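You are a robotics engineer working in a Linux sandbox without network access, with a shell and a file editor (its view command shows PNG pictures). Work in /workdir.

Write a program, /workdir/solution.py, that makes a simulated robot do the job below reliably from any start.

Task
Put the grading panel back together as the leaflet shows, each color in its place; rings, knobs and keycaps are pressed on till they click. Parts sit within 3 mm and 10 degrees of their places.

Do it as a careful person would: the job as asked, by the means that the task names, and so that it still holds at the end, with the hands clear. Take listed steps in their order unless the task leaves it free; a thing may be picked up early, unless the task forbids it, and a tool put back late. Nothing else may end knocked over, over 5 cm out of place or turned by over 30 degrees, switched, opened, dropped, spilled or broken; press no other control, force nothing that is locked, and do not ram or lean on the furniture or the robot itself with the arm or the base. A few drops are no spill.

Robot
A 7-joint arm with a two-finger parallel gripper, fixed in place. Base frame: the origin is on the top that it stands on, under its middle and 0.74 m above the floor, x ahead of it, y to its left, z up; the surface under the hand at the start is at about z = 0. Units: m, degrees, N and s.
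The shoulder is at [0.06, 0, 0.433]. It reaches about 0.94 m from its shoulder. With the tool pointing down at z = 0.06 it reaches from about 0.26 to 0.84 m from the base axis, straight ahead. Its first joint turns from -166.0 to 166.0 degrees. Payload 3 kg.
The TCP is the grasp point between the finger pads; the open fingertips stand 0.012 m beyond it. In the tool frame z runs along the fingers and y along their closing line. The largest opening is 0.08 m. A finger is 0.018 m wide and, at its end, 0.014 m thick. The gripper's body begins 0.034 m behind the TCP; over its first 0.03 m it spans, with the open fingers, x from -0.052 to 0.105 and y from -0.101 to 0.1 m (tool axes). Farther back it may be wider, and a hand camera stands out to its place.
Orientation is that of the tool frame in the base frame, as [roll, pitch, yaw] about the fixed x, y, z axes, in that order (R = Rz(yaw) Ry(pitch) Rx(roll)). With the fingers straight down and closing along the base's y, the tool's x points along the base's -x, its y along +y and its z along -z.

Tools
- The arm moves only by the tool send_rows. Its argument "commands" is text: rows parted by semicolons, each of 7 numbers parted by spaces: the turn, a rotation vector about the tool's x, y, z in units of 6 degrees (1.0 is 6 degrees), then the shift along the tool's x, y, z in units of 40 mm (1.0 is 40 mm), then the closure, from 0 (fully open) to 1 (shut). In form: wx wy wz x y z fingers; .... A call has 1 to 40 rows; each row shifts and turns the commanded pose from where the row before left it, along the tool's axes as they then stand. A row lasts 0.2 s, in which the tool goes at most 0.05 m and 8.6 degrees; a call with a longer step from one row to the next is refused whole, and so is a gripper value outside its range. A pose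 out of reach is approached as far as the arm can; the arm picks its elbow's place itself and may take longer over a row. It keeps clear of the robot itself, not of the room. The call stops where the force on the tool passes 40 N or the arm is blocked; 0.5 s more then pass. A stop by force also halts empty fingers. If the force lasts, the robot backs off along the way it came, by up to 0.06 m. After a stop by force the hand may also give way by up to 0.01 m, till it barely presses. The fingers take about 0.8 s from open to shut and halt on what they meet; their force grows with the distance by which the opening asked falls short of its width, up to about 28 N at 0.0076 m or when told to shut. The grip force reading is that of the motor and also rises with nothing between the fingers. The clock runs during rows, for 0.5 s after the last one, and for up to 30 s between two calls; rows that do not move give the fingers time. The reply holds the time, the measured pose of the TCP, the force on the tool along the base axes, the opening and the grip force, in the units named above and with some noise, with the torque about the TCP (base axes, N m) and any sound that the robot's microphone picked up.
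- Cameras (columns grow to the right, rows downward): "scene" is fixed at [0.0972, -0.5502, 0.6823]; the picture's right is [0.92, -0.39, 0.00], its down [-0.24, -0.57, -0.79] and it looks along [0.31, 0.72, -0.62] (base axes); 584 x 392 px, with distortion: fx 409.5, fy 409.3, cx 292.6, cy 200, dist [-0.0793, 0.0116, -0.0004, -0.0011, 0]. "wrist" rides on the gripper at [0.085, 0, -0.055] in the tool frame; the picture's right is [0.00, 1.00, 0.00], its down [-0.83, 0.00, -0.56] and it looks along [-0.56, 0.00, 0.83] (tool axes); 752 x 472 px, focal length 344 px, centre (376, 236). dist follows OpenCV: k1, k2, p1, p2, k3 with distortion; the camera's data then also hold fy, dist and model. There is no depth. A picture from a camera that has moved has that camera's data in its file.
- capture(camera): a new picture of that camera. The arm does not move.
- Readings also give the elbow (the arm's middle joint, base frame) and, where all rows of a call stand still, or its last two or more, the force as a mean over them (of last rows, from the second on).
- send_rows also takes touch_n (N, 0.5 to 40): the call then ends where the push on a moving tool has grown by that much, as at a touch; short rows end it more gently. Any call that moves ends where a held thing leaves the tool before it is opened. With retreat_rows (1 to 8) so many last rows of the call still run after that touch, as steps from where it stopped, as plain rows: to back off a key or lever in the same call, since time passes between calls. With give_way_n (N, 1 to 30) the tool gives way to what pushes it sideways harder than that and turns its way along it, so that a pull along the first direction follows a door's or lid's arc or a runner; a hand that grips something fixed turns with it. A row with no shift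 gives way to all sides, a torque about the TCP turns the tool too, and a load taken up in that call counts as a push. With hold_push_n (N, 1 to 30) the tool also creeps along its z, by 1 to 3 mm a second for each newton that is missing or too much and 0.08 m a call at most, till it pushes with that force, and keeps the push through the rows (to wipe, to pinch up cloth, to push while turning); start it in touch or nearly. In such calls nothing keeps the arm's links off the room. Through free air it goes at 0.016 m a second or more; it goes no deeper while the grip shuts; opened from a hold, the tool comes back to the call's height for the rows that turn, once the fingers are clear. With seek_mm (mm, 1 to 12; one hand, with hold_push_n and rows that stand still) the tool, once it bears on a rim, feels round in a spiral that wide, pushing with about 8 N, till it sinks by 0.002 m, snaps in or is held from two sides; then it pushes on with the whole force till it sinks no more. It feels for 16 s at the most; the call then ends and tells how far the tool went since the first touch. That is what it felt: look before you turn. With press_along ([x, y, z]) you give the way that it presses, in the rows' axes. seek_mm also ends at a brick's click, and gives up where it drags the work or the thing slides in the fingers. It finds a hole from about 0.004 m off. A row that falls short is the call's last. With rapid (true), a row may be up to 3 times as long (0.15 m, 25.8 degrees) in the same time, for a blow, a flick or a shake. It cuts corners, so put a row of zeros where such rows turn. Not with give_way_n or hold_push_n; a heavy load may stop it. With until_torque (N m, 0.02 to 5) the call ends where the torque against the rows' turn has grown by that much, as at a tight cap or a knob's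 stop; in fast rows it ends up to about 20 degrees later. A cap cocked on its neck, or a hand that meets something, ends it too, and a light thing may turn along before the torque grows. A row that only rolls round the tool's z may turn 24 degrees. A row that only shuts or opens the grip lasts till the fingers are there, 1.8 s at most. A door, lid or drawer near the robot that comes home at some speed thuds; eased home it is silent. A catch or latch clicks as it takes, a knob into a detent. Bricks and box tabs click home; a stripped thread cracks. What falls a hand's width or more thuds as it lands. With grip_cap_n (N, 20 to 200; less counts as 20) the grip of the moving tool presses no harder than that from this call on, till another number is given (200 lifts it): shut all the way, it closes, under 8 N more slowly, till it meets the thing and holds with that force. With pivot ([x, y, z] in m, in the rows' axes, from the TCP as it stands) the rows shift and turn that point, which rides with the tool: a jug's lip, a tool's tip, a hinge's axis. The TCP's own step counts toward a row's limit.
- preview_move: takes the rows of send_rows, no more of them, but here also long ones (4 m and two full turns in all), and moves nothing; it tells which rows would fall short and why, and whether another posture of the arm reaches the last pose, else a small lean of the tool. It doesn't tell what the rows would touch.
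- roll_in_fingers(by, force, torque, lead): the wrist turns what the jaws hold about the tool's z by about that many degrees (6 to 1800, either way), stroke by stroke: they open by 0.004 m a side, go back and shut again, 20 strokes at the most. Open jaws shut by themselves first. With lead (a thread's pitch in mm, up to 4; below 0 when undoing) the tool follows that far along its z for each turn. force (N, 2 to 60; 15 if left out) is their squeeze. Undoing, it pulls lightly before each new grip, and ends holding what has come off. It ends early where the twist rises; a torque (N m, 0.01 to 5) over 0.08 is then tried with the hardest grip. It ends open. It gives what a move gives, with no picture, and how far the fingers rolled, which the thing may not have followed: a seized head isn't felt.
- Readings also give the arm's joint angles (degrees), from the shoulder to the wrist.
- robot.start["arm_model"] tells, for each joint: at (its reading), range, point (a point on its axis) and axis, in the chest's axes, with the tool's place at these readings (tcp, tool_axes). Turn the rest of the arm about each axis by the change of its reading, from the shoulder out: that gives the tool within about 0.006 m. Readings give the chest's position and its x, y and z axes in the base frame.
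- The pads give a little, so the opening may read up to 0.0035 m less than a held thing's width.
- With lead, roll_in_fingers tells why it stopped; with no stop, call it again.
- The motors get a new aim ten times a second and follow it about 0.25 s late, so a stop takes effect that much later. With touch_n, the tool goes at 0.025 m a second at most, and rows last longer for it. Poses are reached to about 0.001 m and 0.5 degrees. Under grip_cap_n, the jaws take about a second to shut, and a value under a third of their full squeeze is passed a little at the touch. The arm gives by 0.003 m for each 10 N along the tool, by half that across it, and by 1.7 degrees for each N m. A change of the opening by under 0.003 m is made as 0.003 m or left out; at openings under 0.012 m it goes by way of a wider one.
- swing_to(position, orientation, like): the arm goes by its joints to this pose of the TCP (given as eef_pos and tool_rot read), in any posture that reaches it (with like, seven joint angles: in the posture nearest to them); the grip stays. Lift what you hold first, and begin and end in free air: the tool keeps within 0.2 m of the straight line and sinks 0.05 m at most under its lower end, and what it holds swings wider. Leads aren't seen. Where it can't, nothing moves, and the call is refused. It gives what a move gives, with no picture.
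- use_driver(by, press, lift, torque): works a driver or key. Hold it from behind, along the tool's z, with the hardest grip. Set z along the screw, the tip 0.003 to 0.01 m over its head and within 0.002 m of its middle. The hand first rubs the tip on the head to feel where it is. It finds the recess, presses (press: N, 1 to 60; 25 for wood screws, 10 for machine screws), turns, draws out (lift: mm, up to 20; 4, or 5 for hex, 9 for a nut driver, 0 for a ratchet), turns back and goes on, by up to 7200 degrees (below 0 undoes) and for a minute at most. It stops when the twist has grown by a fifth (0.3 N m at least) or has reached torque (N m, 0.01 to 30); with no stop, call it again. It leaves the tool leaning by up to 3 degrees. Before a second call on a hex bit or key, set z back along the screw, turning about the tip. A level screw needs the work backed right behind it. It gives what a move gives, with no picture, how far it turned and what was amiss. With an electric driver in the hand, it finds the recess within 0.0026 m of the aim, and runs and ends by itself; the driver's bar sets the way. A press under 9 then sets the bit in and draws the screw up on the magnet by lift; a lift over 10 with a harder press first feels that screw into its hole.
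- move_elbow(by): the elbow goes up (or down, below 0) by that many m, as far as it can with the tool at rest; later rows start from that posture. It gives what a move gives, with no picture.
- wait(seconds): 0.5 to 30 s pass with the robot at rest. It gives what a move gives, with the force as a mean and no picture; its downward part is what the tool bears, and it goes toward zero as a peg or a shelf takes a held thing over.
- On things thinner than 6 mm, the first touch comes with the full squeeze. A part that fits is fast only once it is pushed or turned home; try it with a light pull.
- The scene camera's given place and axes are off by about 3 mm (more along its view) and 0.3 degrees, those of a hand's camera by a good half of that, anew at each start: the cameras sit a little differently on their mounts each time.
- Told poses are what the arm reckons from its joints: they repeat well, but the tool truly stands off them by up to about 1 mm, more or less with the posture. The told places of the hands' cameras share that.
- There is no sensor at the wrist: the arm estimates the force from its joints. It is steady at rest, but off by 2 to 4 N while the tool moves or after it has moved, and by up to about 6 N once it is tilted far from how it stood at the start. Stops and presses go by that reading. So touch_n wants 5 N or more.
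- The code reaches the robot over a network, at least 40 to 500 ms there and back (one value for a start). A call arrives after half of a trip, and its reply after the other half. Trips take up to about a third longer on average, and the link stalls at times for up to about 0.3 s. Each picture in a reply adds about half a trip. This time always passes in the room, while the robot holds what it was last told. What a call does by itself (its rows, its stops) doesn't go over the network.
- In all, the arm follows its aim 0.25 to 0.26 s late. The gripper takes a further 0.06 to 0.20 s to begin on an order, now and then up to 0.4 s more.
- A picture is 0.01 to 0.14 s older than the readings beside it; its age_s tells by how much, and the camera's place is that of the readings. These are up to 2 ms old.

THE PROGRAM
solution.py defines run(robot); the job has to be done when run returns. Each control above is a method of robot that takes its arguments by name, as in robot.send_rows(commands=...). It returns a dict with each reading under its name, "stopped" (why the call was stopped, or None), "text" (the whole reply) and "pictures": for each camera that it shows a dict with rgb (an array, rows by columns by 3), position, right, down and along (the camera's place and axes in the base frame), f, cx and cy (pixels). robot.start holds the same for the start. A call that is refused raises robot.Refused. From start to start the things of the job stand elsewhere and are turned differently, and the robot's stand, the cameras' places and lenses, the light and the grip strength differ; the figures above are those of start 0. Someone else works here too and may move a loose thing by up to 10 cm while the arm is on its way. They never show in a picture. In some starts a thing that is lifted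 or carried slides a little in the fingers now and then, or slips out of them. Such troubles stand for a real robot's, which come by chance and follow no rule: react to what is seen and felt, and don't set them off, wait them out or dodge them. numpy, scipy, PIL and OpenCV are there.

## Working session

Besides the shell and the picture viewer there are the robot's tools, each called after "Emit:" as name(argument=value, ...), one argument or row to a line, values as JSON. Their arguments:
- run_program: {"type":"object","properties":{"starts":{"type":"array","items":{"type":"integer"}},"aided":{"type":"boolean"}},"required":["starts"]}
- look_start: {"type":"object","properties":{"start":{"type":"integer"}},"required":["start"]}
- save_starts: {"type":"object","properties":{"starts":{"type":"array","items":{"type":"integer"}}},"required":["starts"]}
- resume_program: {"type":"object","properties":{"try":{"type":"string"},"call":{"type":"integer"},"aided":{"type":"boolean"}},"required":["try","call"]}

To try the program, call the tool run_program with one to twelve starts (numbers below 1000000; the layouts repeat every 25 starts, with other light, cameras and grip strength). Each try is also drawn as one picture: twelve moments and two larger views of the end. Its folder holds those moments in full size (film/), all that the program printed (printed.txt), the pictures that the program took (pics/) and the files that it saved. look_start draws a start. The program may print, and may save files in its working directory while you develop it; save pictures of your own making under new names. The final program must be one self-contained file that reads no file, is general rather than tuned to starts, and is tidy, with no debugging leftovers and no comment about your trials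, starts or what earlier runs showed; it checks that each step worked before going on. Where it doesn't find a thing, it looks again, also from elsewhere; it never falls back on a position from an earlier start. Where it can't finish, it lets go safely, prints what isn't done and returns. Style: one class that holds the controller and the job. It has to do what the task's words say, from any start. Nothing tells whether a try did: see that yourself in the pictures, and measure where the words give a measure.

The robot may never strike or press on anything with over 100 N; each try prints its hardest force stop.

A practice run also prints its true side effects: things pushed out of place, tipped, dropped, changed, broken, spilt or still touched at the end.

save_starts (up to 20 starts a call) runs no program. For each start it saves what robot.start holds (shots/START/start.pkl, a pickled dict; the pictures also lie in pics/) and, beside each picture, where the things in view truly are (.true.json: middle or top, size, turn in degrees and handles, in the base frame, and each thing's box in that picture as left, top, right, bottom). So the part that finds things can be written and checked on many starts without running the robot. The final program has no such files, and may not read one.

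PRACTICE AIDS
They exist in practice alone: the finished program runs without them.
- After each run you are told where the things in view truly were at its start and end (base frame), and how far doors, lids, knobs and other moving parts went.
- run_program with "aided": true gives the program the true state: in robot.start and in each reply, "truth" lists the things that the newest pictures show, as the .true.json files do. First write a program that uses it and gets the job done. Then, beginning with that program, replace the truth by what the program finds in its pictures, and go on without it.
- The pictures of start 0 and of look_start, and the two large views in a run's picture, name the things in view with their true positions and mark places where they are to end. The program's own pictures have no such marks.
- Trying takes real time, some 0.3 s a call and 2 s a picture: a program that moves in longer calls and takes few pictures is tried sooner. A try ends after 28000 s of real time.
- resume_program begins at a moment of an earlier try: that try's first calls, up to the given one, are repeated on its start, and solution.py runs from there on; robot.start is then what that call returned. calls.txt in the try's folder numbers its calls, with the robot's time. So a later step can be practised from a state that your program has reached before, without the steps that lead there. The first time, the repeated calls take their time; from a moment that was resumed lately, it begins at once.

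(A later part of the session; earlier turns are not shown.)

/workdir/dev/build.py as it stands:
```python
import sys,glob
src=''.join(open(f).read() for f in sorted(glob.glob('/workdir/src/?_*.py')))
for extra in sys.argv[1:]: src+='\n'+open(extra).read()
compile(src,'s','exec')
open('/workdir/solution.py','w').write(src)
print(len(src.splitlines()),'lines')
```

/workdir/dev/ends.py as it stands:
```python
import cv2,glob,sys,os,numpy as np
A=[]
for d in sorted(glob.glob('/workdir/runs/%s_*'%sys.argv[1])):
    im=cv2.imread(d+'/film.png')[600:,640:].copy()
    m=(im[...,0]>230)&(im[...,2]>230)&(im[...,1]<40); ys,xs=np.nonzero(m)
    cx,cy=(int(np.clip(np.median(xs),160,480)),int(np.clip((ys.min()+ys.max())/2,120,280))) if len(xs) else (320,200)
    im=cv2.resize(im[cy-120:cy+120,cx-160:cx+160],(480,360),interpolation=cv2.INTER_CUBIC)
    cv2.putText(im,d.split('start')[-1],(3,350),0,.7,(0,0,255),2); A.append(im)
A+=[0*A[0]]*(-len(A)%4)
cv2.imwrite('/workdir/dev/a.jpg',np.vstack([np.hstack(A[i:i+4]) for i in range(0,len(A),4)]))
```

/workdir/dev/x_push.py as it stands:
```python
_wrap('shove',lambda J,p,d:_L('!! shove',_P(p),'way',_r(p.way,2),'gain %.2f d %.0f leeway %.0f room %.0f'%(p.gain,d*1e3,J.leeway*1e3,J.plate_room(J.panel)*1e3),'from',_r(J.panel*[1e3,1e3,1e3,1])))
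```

Emit:
run_program(
  starts=[1120,1145,1144],
)

```text
start 1120: the program ran to its end; ended at 657 s after 430 calls; force stops 0; side effects: none; picture: runs/073_start1120/film.png
truly, at the start (base frame, m): grading panel middle [0.218, 0.321, 0.019], turned -165.0 degrees; black trackball middle [0.308, 0.536, 0.022], turned 90.0 degrees; grey trackball middle [0.393, 0.535, 0.022], turned 90.0 degrees; white trackball middle [0.223, 0.536, 0.022], turned 90.0 degrees; trackball ring middle [0.019, 0.614, 0.007], turned -51.0 degrees; trackball ring middle [0.309, 0.636, 0.011], turned 90.0 degrees; trackball ring middle [0.394, 0.635, 0.011], turned 90.0 degrees; red knob middle [0.288, 0.124, 0.014], turned 90.0 degrees; green knob middle [0.289, -0.016, 0.014], turned 90.0 degrees; blue knob middle [0.338, 0.054, 0.014], turned 90.0 degrees; white knob middle [0.188, 0.053, 0.014], turned 90.0 degrees; white knob middle [0.238, 0.053, 0.014], turned 90.0 degrees; white knob middle [0.388, 0.124, 0.014], turned 90.0 degrees; yellow keycap middle [0.189, -0.017, 0.012], turned -99.0 degrees; yellow keycap middle [0.338, 0.124, 0.012], turned -90.0 degrees; teal keycap middle [0.238, 0.123, 0.012], turned -81.0 degrees
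truly, at the end (base frame, m): grading panel middle [0.214, 0.333, 0.019], turned -165.0 degrees; black trackball middle [0.29, 0.402, 0.029], turned 93.0 degrees; grey trackball middle [0.202, 0.378, 0.029], turned 97.0 degrees; white trackball middle [0.113, 0.353, 0.029], turned 86.0 degrees; trackball ring middle [0.113, 0.353, 0.033], turned -82.0 degrees; trackball ring middle [0.202, 0.378, 0.033], turned 120.0 degrees; trackball ring middle [0.29, 0.402, 0.033], turned 105.0 degrees; red knob middle [0.343, 0.298, 0.038], turned 106.0 degrees; green knob middle [0.299, 0.286, 0.038], turned 135.0 degrees; blue knob middle [0.254, 0.274, 0.038], turned 135.0 degrees; white knob middle [0.21, 0.262, 0.038], turned 30.0 degrees; white knob middle [0.166, 0.249, 0.038], turned 105.0 degrees; white knob middle [0.121, 0.237, 0.038], turned 165.0 degrees; yellow keycap middle [0.331, 0.344, 0.037], turned -165.0 degrees; yellow keycap middle [0.299, 0.335, 0.037], turned -74.0 degrees; teal keycap middle [0.267, 0.326, 0.037], turned -75.0 degrees
calls 430 pics 83 real 934 s

start 1145: the program ran to its end; ended at 704 s after 488 calls; force stops 0; side effects: none; picture: runs/073_start1145/film.png
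truly, at the start (base frame, m): grading panel middle [0.218, 0.321, 0.019], turned -165.0 degrees; black trackball middle [0.308, 0.536, 0.022], turned 90.0 degrees; grey trackball middle [0.393, 0.535, 0.022], turned 90.0 degrees; white trackball middle [0.223, 0.536, 0.022], turned 90.0 degrees; trackball ring middle [0.309, 0.636, 0.011], turned 90.0 degrees; trackball ring middle [0.394, 0.635, 0.011], turned 90.0 degrees; red knob middle [0.288, 0.124, 0.014], turned 90.0 degrees; green knob middle [0.289, -0.016, 0.014], turned 90.0 degrees; blue knob middle [0.338, 0.054, 0.014], turned 90.0 degrees; white knob middle [0.188, 0.053, 0.014], turned 90.0 degrees; white knob middle [0.238, 0.053, 0.014], turned 90.0 degrees; white knob middle [0.388, 0.124, 0.014], turned 90.0 degrees; yellow keycap middle [0.189, -0.017, 0.012], turned -99.0 degrees; yellow keycap middle [0.338, 0.124, 0.012], turned -90.0 degrees; teal keycap middle [0.238, 0.123, 0.012], turned -81.0 degrees; teal keycap middle [0.388, 0.054, 0.012], turned -99.0 degrees
truly, at the end (base frame, m): grading panel middle [0.213, 0.336, 0.019], turned -165.0 degrees; black trackball middle [0.289, 0.404, 0.029], turned 89.0 degrees; grey trackball middle [0.201, 0.38, 0.029], turned 108.0 degrees; white trackball middle [0.112, 0.355, 0.029], turned 90.0 degrees; trackball ring middle [0.201, 0.38, 0.033], turned -75.0 degrees; trackball ring middle [0.112, 0.355, 0.033], turned 120.0 degrees; trackball ring middle [0.289, 0.404, 0.033], turned 105.0 degrees; red knob middle [0.342, 0.301, 0.038], turned 107.0 degrees; green knob middle [0.298, 0.288, 0.038], turned 136.0 degrees; blue knob middle [0.253, 0.276, 0.038], turned 135.0 degrees; white knob middle [0.209, 0.264, 0.038], turned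 17.0 degrees; white knob middle [0.165, 0.252, 0.038], turned 106.0 degrees; white knob middle [0.12, 0.239, 0.038], turned 163.0 degrees; yellow keycap middle [0.33, 0.346, 0.037], turned -165.0 degrees; yellow keycap middle [0.298, 0.337, 0.037], turned -74.0 degrees; teal keycap middle [0.266, 0.328, 0.037], turned -75.0 degrees
calls 488 pics 105 real 1036 s

start 1144: the program ran to its end; ended at 713 s after 438 calls; force stops 0; side effects: none; picture: runs/073_start1144/film.png
truly, at the start (base frame, m): grading panel middle [0.24, 0.315, 0.019], turned 7.0 degrees; black trackball middle [0.292, 0.558, 0.022], turned 78.0 degrees; grey trackball middle [0.376, 0.54, 0.022], turned 78.0 degrees; white trackball middle [0.209, 0.575, 0.022], turned 78.0 degrees; trackball ring middle [0.216, 0.711, 0.011], turned 122.0 degrees; trackball ring middle [0.313, 0.655, 0.011], turned 78.0 degrees; trackball ring middle [0.396, 0.638, 0.011], turned 78.0 degrees; red knob middle [0.293, 0.122, 0.014], turned 87.0 degrees; green knob middle [0.287, -0.018, 0.014], turned 87.0 degrees; blue knob middle [0.34, 0.05, 0.014], turned 87.0 degrees; white knob middle [0.19, 0.057, 0.014], turned 87.0 degrees; white knob middle [0.24, 0.055, 0.014], turned 87.0 degrees; white knob middle [0.393, 0.118, 0.014], turned 87.0 degrees; yellow keycap middle [0.343, 0.12, 0.012], turned -93.0 degrees; teal keycap middle [0.244, 0.125, 0.012], turned -84.0 degrees; teal keycap middle [0.39, 0.048, 0.012], turned -102.0 degrees
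truly, at the end (base frame, m): grading panel middle [0.24, 0.312, 0.019], turned 7.0 degrees; black trackball middle [0.155, 0.254, 0.029], turned 31.0 degrees; grey trackball middle [0.246, 0.267, 0.029], turned 82.0 degrees; white trackball middle [0.337, 0.278, 0.029], turned 53.0 degrees; trackball ring middle [0.337, 0.278, 0.033], turned 106.0 degrees; trackball ring middle [0.155, 0.254, 0.033], turned 122.0 degrees; trackball ring middle [0.246, 0.266, 0.033], turned 93.0 degrees; red knob middle [0.117, 0.365, 0.038], turned 134.0 degrees; green knob middle [0.163, 0.37, 0.038], turned 147.0 degrees; blue knob middle [0.208, 0.376, 0.038], turned 117.0 degrees; white knob middle [0.345, 0.394, 0.038], turned 26.0 degrees; white knob middle [0.3, 0.388, 0.038], turned 132.0 degrees; white knob middle [0.254, 0.382, 0.038], turned 117.0 degrees; yellow keycap middle [0.155, 0.322, 0.037], turned -172.0 degrees; yellow keycap middle [0.123, 0.318, 0.037], turned 7.0 degrees; teal keycap middle [0.221, 0.331, 0.037], turned -82.0 degrees
calls 438 pics 84 real 1016 s
```

```bash
cd /workdir; python3 dev/build.py; for d in $(ls -d runs/* | tail -3); do echo $d; grep -A14 '!! shove' $d/log.txt | grep -v -e preview -e capture -e swing_to| cut -c1-230; grep -e PRINT -e '!!' $d/log.txt | cut -c1-100; done
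```

```text
1639 lines
runs/073_start1120
!! shove pose [273.7, 223.6, 25.7] yaw 285 twist 239 lean 0 way [-0.26, 0.97, 0.0] gain 0.97 d 14 leeway 40 room -1 from [216.8, 320.2, -0.3, 195.0]
37 send_rows 15 {} t 60.6 [273.2, 223.1, 85.8] [179.9, 0.0, -75.1] F [0.4, -0.9, -1.0] op 0.025 0.1 J [41, 25, 11, 163, 29, -10, -81]  
38 send_rows 3 {'touch_n': 10} t 63.9 [273.0, 223.1, 25.2] [179.9, 0.1, -75.1] F [-0.5, 1.2, 1.0] op 0.025 0.0 J [37, 40, 12, 157, 25, -19, -81]  
39 send_rows 17 {'touch_n': 30} t 67.9 [267.1, 245.5, 30.8] [179.6, -0.3, -75.0] F [4.5, -12.3, -1.3] op 0.0251 0.1 J [43, 39, 11, 156, 28, -15, -79]  
40 send_rows 2 {} t 69.0 [272.3, 229.0, 31.0] [-179.7, 0.2, -75.3] F [-0.7, 0.6, 0.3] op 0.025 0.1 J [38, 39, 12, 157, 25, -18, -80]  
41 send_rows 3 {} t 70.3 [274.3, 223.6, 85.4] [-179.9, 0.1, -74.7] F [0.0, 1.0, -1.4] op 0.025 0.0 J [41, 25, 10, 164, 26, -10, -80]  
!! refind panel
42 send_rows 7 {} t 72.3 [350.3, 302.2, 330.1] [-179.9, 0.0, -74.8] F [-0.9, -0.6, -2.1] op 0.025 0.0 J [67, -14, -21, 149, -7, 43, -53]  
45 send_rows 9 {} t 77.1 [210.2, 305.3, 190.1] [179.9, -12.0, -116.0] F [2.2, 0.5, 0.1] op 0.025 0.0 J [63, 1, 0, 158, 0, 31, 0]  
   panel False [216.78, 320.16, -0.34, 195.02]
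   panel True [213.12, 332.77, -0.27, 195.64]
!! shove pose [273.7, 223.6, 25.7] yaw 285 twist 239 lean 0 way [-0.26, 0.97, 0.0] gain 0.97 d 14 le
!! refind panel
PRINT calls 430 pics 83 real 934 s
runs/073_start1144
PRINT white knob: the spot for the part is taken
!! recover RuntimeError: the spot for the part is taken
PRINT calls 438 pics 84 real 1016 s
runs/073_start1145
!! shove pose [274.6, 224.2, 25.5] yaw 285 twist 239 lean 0 way [-0.26, 0.97, 0.0] gain 0.97 d 14 leeway 40 room -1 from [217.5, 320.6, -0.5, 195.1]
35 send_rows 15 {} t 52.5 [273.9, 223.3, 84.7] [179.6, -0.3, -74.9] F [1.2, 3.0, 1.4] op 0.0251 0.1 J [42, 25, 10, 163, 28, -9, -81]  
36 send_rows 3 {'touch_n': 10} t 55.7 [273.4, 222.6, 25.0] [179.6, -0.2, -74.9] F [0.9, 0.8, 1.0] op 0.0251 0.1 J [38, 40, 11, 157, 24, -18, -80]  
37 send_rows 18 {'touch_n': 30} t 59.9 [267.9, 247.5, 30.1] [179.9, -0.5, -74.8] F [3.9, -11.0, 0.1] op 0.0251 0.0 J [44, 39, 10, 155, 27, -15, -78]  
38 send_rows 2 {} t 60.9 [274.2, 229.3, 31.0] [-179.7, 0.3, -75.1] F [0.8, 2.3, 1.4] op 0.0251 0.0 J [39, 39, 12, 157, 24, -18, -79]  
39 send_rows 3 {} t 62.0 [274.7, 224.0, 84.8] [179.8, 0.2, -74.7] F [1.0, 1.5, -0.8] op 0.0251 0.0 J [41, 25, 10, 163, 25, -10, -79]  
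!! refind panel
40 send_rows 7 {} t 64.0 [351.2, 301.5, 330.0] [179.8, 0.0, -74.8] F [0.4, 0.5, 0.0] op 0.0251 0.1 J [64, -14, -19, 149, -6, 43, -54]  
43 send_rows 9 {} t 68.5 [209.5, 306.0, 189.7] [179.7, -12.1, -116.0] F [1.7, 0.8, 1.2] op 0.0251 0.1 J [62, 2, 1, 158, 0, 31, 0]  
   panel False [217.49, 320.6, -0.53, 195.13]
   panel True [212.69, 334.58, -0.42, 195.8]
!! shove pose [274.6, 224.2, 25.5] yaw 285 twist 239 lean 0 way [-0.26, 0.97, 0.0] gain 0.97 d 14 le
!! refind panel
PRINT silver ring: the part is not between the fingers
!! recover RuntimeError: the part is not between the fingers
PRINT calls 488 pics 105 real 1036 s
```

```bash
cd /workdir; python3 dev/build.py dev/x_log.py dev/x_push.py
```

```text
1719 lines
```

Emit:
resume_program(
  try="069_start1120",
  call=42,
)

```text
start 1120: the program ran to its end; ended at 804 s after 454 calls; force stops 0; side effects: none; picture: runs/074_start1120/film.png
truly, at the start (base frame, m): grading panel middle [0.218, 0.321, 0.019], turned -165.0 degrees; black trackball middle [0.308, 0.536, 0.022], turned 90.0 degrees; grey trackball middle [0.393, 0.535, 0.022], turned 90.0 degrees; white trackball middle [0.223, 0.536, 0.022], turned 90.0 degrees; trackball ring middle [0.019, 0.614, 0.007], turned -51.0 degrees; trackball ring middle [0.309, 0.636, 0.011], turned 90.0 degrees; trackball ring middle [0.394, 0.635, 0.011], turned 90.0 degrees; red knob middle [0.288, 0.124, 0.014], turned 90.0 degrees; green knob middle [0.289, -0.016, 0.014], turned 90.0 degrees; blue knob middle [0.338, 0.054, 0.014], turned 90.0 degrees; white knob middle [0.188, 0.053, 0.014], turned 90.0 degrees; white knob middle [0.238, 0.053, 0.014], turned 90.0 degrees; white knob middle [0.388, 0.124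, 0.014], turned 90.0 degrees; yellow keycap middle [0.189, -0.017, 0.012], turned -99.0 degrees; yellow keycap middle [0.338, 0.124, 0.012], turned -90.0 degrees; teal keycap middle [0.238, 0.123, 0.012], turned -81.0 degrees
truly, at the end (base frame, m): grading panel middle [0.13, 0.356, 0.019], turned -169.0 degrees; black trackball middle [0.211, 0.419, 0.029], turned 99.0 degrees; grey trackball middle [0.121, 0.401, 0.029], turned 108.0 degrees; white trackball middle [0.031, 0.383, 0.029], turned 104.0 degrees; trackball ring middle [0.031, 0.383, 0.033], turned -66.0 degrees; trackball ring middle [0.121, 0.401, 0.033], turned 120.0 degrees; trackball ring middle [0.211, 0.419, 0.033], turned 119.0 degrees; red knob middle [0.256, 0.311, 0.038], turned 121.0 degrees; green knob middle [0.211, 0.302, 0.038], turned 151.0 degrees; blue knob middle [0.166, 0.294, 0.038], turned -180.0 degrees; white knob middle [0.12, 0.285, 0.038], turned 60.0 degrees; white knob middle [0.075, 0.276, 0.038], turned 150.0 degrees; white knob middle [0.03, 0.267, 0.038], turned 165.0 degrees; yellow keycap middle [0.247, 0.358, 0.037], turned -169.0 degrees; yellow keycap middle [0.215, 0.351, 0.037], turned -79.0 degrees; teal keycap middle [0.182, 0.345, 0.037], turned 101.0 degrees
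calls 454 pics 86 real 721 s
```

```bash
cd /workdir; python3 dev/build.py; for d in $(ls -d runs/* | tail -1); do echo $d; grep -A14 '!! shove' $d/log.txt | grep -v -e preview -e capture -e swing_to| cut -c1-230; grep -e PRINT -e '!!' $d/log.txt | cut -c1-100; grep -e '-- put' $d/log.txt | tail -8; done; grep -B22 -A12 'spot for the part is taken' runs/073_start1144/log.txt | grep -v preview | cut -c1-220 | head -50
```

```text
1639 lines
runs/074_start1120
!! shove pose [181.5, 238.9, 28.7] yaw 280 twist 208 lean 28 way [-0.18, 0.98, 0.0] gain 0.98 d 16 leeway 40 room 25 from [132.9, 338.4, -0.2, 190.3]
42 send_rows 12 {} t 145.7 [175.8, 265.6, 82.4] [179.7, -28.1, -79.2] F [1.0, 2.5, -1.1] op 0.025 0.1 J [74, 24, -3, 153, -25, 29, -5]  
43 send_rows 3 {'touch_n': 10} t 148.9 [180.5, 237.7, 29.6] [179.7, -28.1, -79.2] F [1.6, 1.4, -0.1] op 0.025 0.0 J [75, 35, -8, 152, -30, 19, -1]  
44 send_rows 19 {'touch_n': 30} t 153.4 [177.8, 258.0, 31.9] [179.6, -28.5, -79.6] F [1.5, 0.3, 0.4] op 0.025 0.0 J [74, 35, -5, 149, -28, 23, -2] stopped in row 18: the force on the tool changed by as much as was asked; the comma
45 send_rows 2 {} t 154.5 [181.6, 238.6, 32.5] [-179.7, -27.5, -80.0] F [1.3, 1.5, -1.7] op 0.025 0.0 J [75, 34, -8, 152, -31, 18, 0]  
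46 send_rows 3 {} t 155.8 [176.7, 265.9, 80.7] [-179.7, -27.5, -80.0] F [2.7, -2.1, -1.6] op 0.025 0.1 J [73, 24, -3, 153, -26, 28, -4]  
!! refind panel
47 send_rows 9 {} t 158.3 [227.6, 382.1, 330.3] [-179.9, 0.5, -88.1] F [0.2, 0.6, -2.3] op 0.025 0.1 J [67, -13, -1, 150, 0, 42, -25]  
50 send_rows 9 {} t 162.5 [131.6, 331.6, 190.0] [-180.0, -12.3, -102.1] F [0.3, 0.6, 0.4] op 0.025 0.2 J [73, 1, 4, 158, 0, 31, 0]  
   panel False [132.93, 338.42, -0.16, 190.31]
   panel True [131.18, 347.36, -0.14, 190.92]
!! shove pose [180.9, 248.0, 28.2] yaw 281 twist 210 lean 20 way [-0.19, 0.98, 0.0] gain 0.98 d 16 leeway 31 room 33 from [131.2, 347.4, -0.1, 190.9]
53 send_rows 9 {} t 167.8 [176.8, 267.4, 84.7] [179.9, -20.2, -78.9] F [1.5, 0.9, -0.2] op 0.025 0.1 J [74, 22, -6, 157, -26, 18, -6]  
54 send_rows 3 {'touch_n': 10} t 171.0 [181.1, 247.1, 28.4] [179.9, -20.2, -78.9] F [2.1, 0.8, -0.6] op 0.025 0.0 J [77, 35, -12, 155, -31, 8, -2]  
55 send_rows 18 {'touch_n': 30} t 175.1 [177.5, 266.2, 31.9] [179.6, -20.9, -78.8] F [0.8, 0.2, 0.8] op 0.025 0.0 J [76, 34, -8, 152, -29, 12, -3] stopped in row 16: the force on the tool changed by as much as was asked; the comma
56 send_rows 2 {} t 176.2 [180.2, 248.1, 31.4] [-179.7, -19.4, -79.6] F [0.7, 1.2, -1.0] op 0.025 0.0 J [78, 35, -12, 155, -31, 7, -1]  
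57 send_rows 3 {} t 177.4 [177.2, 267.3, 85.3] [179.9, -19.7, -78.9] F [1.7, 0.5, -2.7] op 0.025 0.1 J [73, 22, -6, 158, -27, 18, -6]  
!! refind panel
58 send_rows 9 {} t 179.9 [227.8, 384.1, 330.5] [179.8, 0.1, -85.2] F [1.2, -1.4, -1.2] op 0.025 0.0 J [64, -13, 1, 149, 0, 43, -29]  
61 send_rows 9 {} t 184.1 [128.5, 333.0, 189.3] [179.7, -11.9, -101.6] F [1.3, -1.7, 1.2] op 0.025 0.0 J [73, 1, 4, 159, 0, 30, 0]  
   panel False [131.18, 347.36, -0.14, 190.92]
   panel True [129.1, 355.19, 0.01, 191.41]
!! shove pose [181.5, 238.9, 28.7] yaw 280 twist 208 lean 28 way [-0.18, 0.98, 0.0] gain 0.98 d 16 l
!! refind panel
!! shove pose [180.9, 248.0, 28.2] yaw 281 twist 210 lean 20 way [-0.19, 0.98, 0.0] gain 0.98 d 16 l
!! refind panel
PRINT calls 454 pics 86 real 721 s
-- put pose [148.5, 338.8, 44.3] yaw 191 twist 116 lean 0
-- put pose [180.4, 345.1, 46.2] yaw 371 twist 290 lean 20
-- put pose [214.0, 351.4, 44.3] yaw 191 twist 125 lean 0
-- put pose [245.8, 357.7, 44.0] yaw 191 twist 129 lean 0
-- put pose [19.6, 313.0, 45.8] yaw 281 twist 183 lean 12
-- put pose [53.0, 319.5, 46.9] yaw 191 twist 115 lean 28
-- put pose [83.5, 325.8, 44.1] yaw 191 twist 105 lean 0
-- put pose [117.8, 332.3, 46.8] yaw 191 twist 124 lean 28
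228 send_rows 1 {} t 375.7 [301.1, 391.4, 45.8] [179.8, -20.1, -119.8] F [0.7, 0.5, 0.7] op 0.0239 0.0 J [55, 40, 2, 124, -4, 35, 1]  
229 send_rows 3 {} t 377.1 [311.4, 409.2, 102.1] [179.8, -20.1, -119.8] F [-0.2, -1.1, 0.1] op 0.0239 0.0 J [54, 33, 3, 123, -4, 42, 1]  
   done True
=== FILL knob white (0.11475, 0.06705) [346.5, 394.5, 37.7]
-- pick knob white [191.6, 55.6, 13.5] pose [193.7, 55.6, 23.9] yaw 180 twist 168 lean 44 rough 19 cost 4.6
233 send_rows 17 {} t 385.1 [235.7, 55.3, 67.0] [-179.9, -43.9, 179.9] F [0.7, 0.8, 4.5] op 0.032 0.2 J [23, 29, -7, 157, 23, 38, -8]  
234 capture
   note 18 sure 9 missing []
235 send_rows 7 {'touch_n': 10} t 389.8 [193.4, 55.9, 23.8] [-179.9, -44.0, 179.9] F [0.1, 0.0, 3.1] op 0.032 0.1 J [20, 39, 0, 157, 30, 28, -13]  
236 capture
237 send_rows 1 {} t 391.3 [193.5, 55.9, 23.8] [-179.9, -44.0, 179.9] F [0.0, 0.0, 3.3] op 0.017 42.6 J [20, 39, 0, 157, 30, 28, -13]  
238 send_rows 4 {} t 392.9 [234.6, 55.3, 66.6] [-179.9, -44.0, 179.9] F [-0.9, -0.5, 1.7] op 0.017 43.1 J [23, 29, -7, 157, 23, 38, -8]  
   held [-6.19, 0.0, 9.78] hover [191.3, 56.1, 13.5] q 0.88 close [191.2, 55.9, 12.5] q 0.78 regrip False L [1.52, 1.51, 1.52, 1.51, 1.47]
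-- set_down
241 send_rows 11 {} t 397.3 [332.9, 99.5, 65.7] [179.9, -44.1, 150.2] F [-0.4, -0.3, 4.2] op 0.017 43.1 J [17, 33, -6, 143, 42, 49, 0]  
242 capture
   note 18 sure 7 missing [('white', 'knob'), ('purple', 'keycap'), ('purple', 'keycap')]
PRINT white knob: the spot for the part is taken
!! recover RuntimeError: the spot for the part is taken
243 send_rows 3 {} t 399.4 [354.1, 87.1, 110.3] [179.9, -44.1, 150.2] F [-1.3, -0.3, 4.8] op 0.017 43.4 J [17, 26, -10, 143, 36, 55, 3]  
244 send_rows 8 {} t 401.7 [463.4, 119.7, 330.2] [-179.9, -0.3, 163.9] F [0.5, -2.0, 0.6] op 0.017 42.8 J [24, -13, -8, 149, -2, 43, 34]  
245 swing_to 1 {'position': [0.38, 0.14, 0.33], 'orientation': [-180.0, -40.0, -157.09], 'like': [22.91, 0.0, 0.0, 140.0, 0.0, 60.0, 0.0]} t 403.7 [382.5, 136.6, 329.6] [179.9, -40.0, -157.1] F [0.2, 0.0, 2.6] op 0.017 4
246 capture
   note 17 sure 7 missing [('white', 'knob'), ('purple', 'keycap'), ('purple', 'keycap')]
-- set_down
249 send_rows 19 {} t 410.3 [351.4, 632.0, 66.2] [179.9, -44.0, 150.3] F [-0.6, -0.4, 3.2] op 0.017 42.2 J [50, 64, 7, 77, 46, 54, 51]  
250 capture
   note 18 sure 7 missing [('white', 'knob'), ('purple', 'keycap'), ('purple', 'keycap')]
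251 send_rows 3 {} t 412.3 [315.3, 652.1, 38.3] [179.9, -44.0, 150.3] F [-0.8, -1.0, 5.2] op 0.017 42.9 J [53, 67, 9, 74, 47, 51, 51]  
```

```bash
cd /workdir; python3 dev/build.py; awk 'length>120' solution.py; tail -4 solution.py; rm -rf src_v12; cp -r src src_v12; cp solution.py dev/solution_v12.py; diff dev/solution_v11.py solution.py; python3 dev/ends.py '0[67][90]'; ls -d runs/0[67][90]_* | tr '\n' ' '
```

```text
1639 lines


def run(robot):
    PanelJob(robot).run()
4c4
< reaches under the robot's stand is slid out a little. Each part is then found by its
---
> lies too near the robot's stand is slid out a little. Each part is then found by its
10a11
> from copy import copy
98c99,100
< # The room between the fingers and the panel's edge before a push, and how far the arm gives in it.
---
> # The room between the fingers and the panel's edge before a push, how far the arm gives in it,
> # and how far the panel may be slid in one push and in all.
100a103,104
> PUSH_STEP = 0.016
> LEEWAY = 0.04
285a290
>         self.leeway = LEEWAY
1274a1280,1285
>     def ordered(self, step):
>         """A step's seats in the order of filling; those near the robot need the room of their bare neighbours."""
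>         if step[0].kind == "ball":
>             return step
>         return sorted(step, key=lambda seat: polar(self.seated_part(seat).centre)[0])
> 
1276,1277c1287,1288
<         """How far, seen from above, the parts will stay off the robot's plate once they are seated."""
<         points = np.vstack([self.body(self.seated_part(seat, panel)) for seat in self.seats])[:, :2]
---
>         """How far, seen from above, the loose parts will stay off the robot's plate once they are seated."""
>         points = np.vstack([self.body(self.seated_part(seat, panel)) for seat in self.seats if not seat.done])[:, :2]
1279a1291,1308
>     def hemmed_in(self):
>         """Whether a keycap's seat will leave the hand no room in its turn, should the panel creep a little nearer."""
>         later = copy(self)
>         later.panel = self.panel - np.r_[0.004 * heading(polar(self.panel)[1]), 0]
>         later.seats = [copy(seat) for step in self.steps for seat in self.ordered(step)]
>         for seat in later.seats:
>             if seat.kind == "keycap" and not seat.done and not later.grips(later.seated_part(seat), RELEASE_GAP):
>                 return True
>             seat.done = True
>         return False
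> 
>     def lacking_room(self):
>         """How much farther off the robot's plate the panel should lie."""
>         room = self.plate_room(self.panel)
>         if room < 0.1 and self.hemmed_in():
>             return PUSH_STEP
>         return 0.012 - room if room < 0.007 else 0.0
> 
1478,1482c1507,1513
<         """Slides the panel a little by its edge if a seat lies under or right beside the robot's plate."""
<         start = self.panel
<         for _ in range(4):
<             room, leeway = self.plate_room(self.panel), 0.04 - np.linalg.norm((self.panel - start)[:2])
<             push = room < 0.007 and leeway > 0.003 and next(filter(self.reachable, self.push_poses()), None)
---
>         """Slides the panel a little by its edge while the robot's plate would keep the hand off a seat.
> 
>         A shift of much more than a push is someone else's doing and takes nothing from the leeway.
>         """
>         for _ in range(5):
>             before, lack = self.panel, self.lacking_room()
>             push = lack and self.leeway > 0.003 and next(filter(self.reachable, self.push_poses()), None)
1485c1516
<             self.shove(push, min((0.012 - room) / push.gain, leeway, 0.016))
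---
>             self.shove(push, min(lack / push.gain, self.leeway, PUSH_STEP))
1486a1518,1520
>             shift = np.linalg.norm((self.panel - before)[:2])
>             if shift < 2 * PUSH_STEP:
>                 self.leeway -= shift
1550,1551c1584,1587
<                 if not self.held and not self.fetch_stray(seat):
<                     self.fetch(seat)
---
>                 if not self.held:
>                     self.draw_panel_out()
>                     if not self.fetch_stray(seat):
>                         self.fetch(seat)
1573d1608
<         self.draw_panel_out()
1575,1579c1610,1611
<             if step[0].kind != "ball":
<                 step = sorted(step, key=lambda seat: polar(self.seated_part(seat).centre)[0])
<             for seat in 2 * step:
<                 if self.ready(seat):
<                     self.fill(seat)
---
>             for seat in filter(self.ready, 2 * self.ordered(step)):
>                 self.fill(seat)
runs/060_start516 runs/069_start1100 runs/069_start1104 runs/069_start1106 runs/069_start1108 runs/069_start1110 runs/069_start1112 runs/069_start1114 runs/069_start1116 runs/069_start1118 runs/069_start1120 runs/069_start1122 runs/069_start1123 runs/070_start1124 
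```

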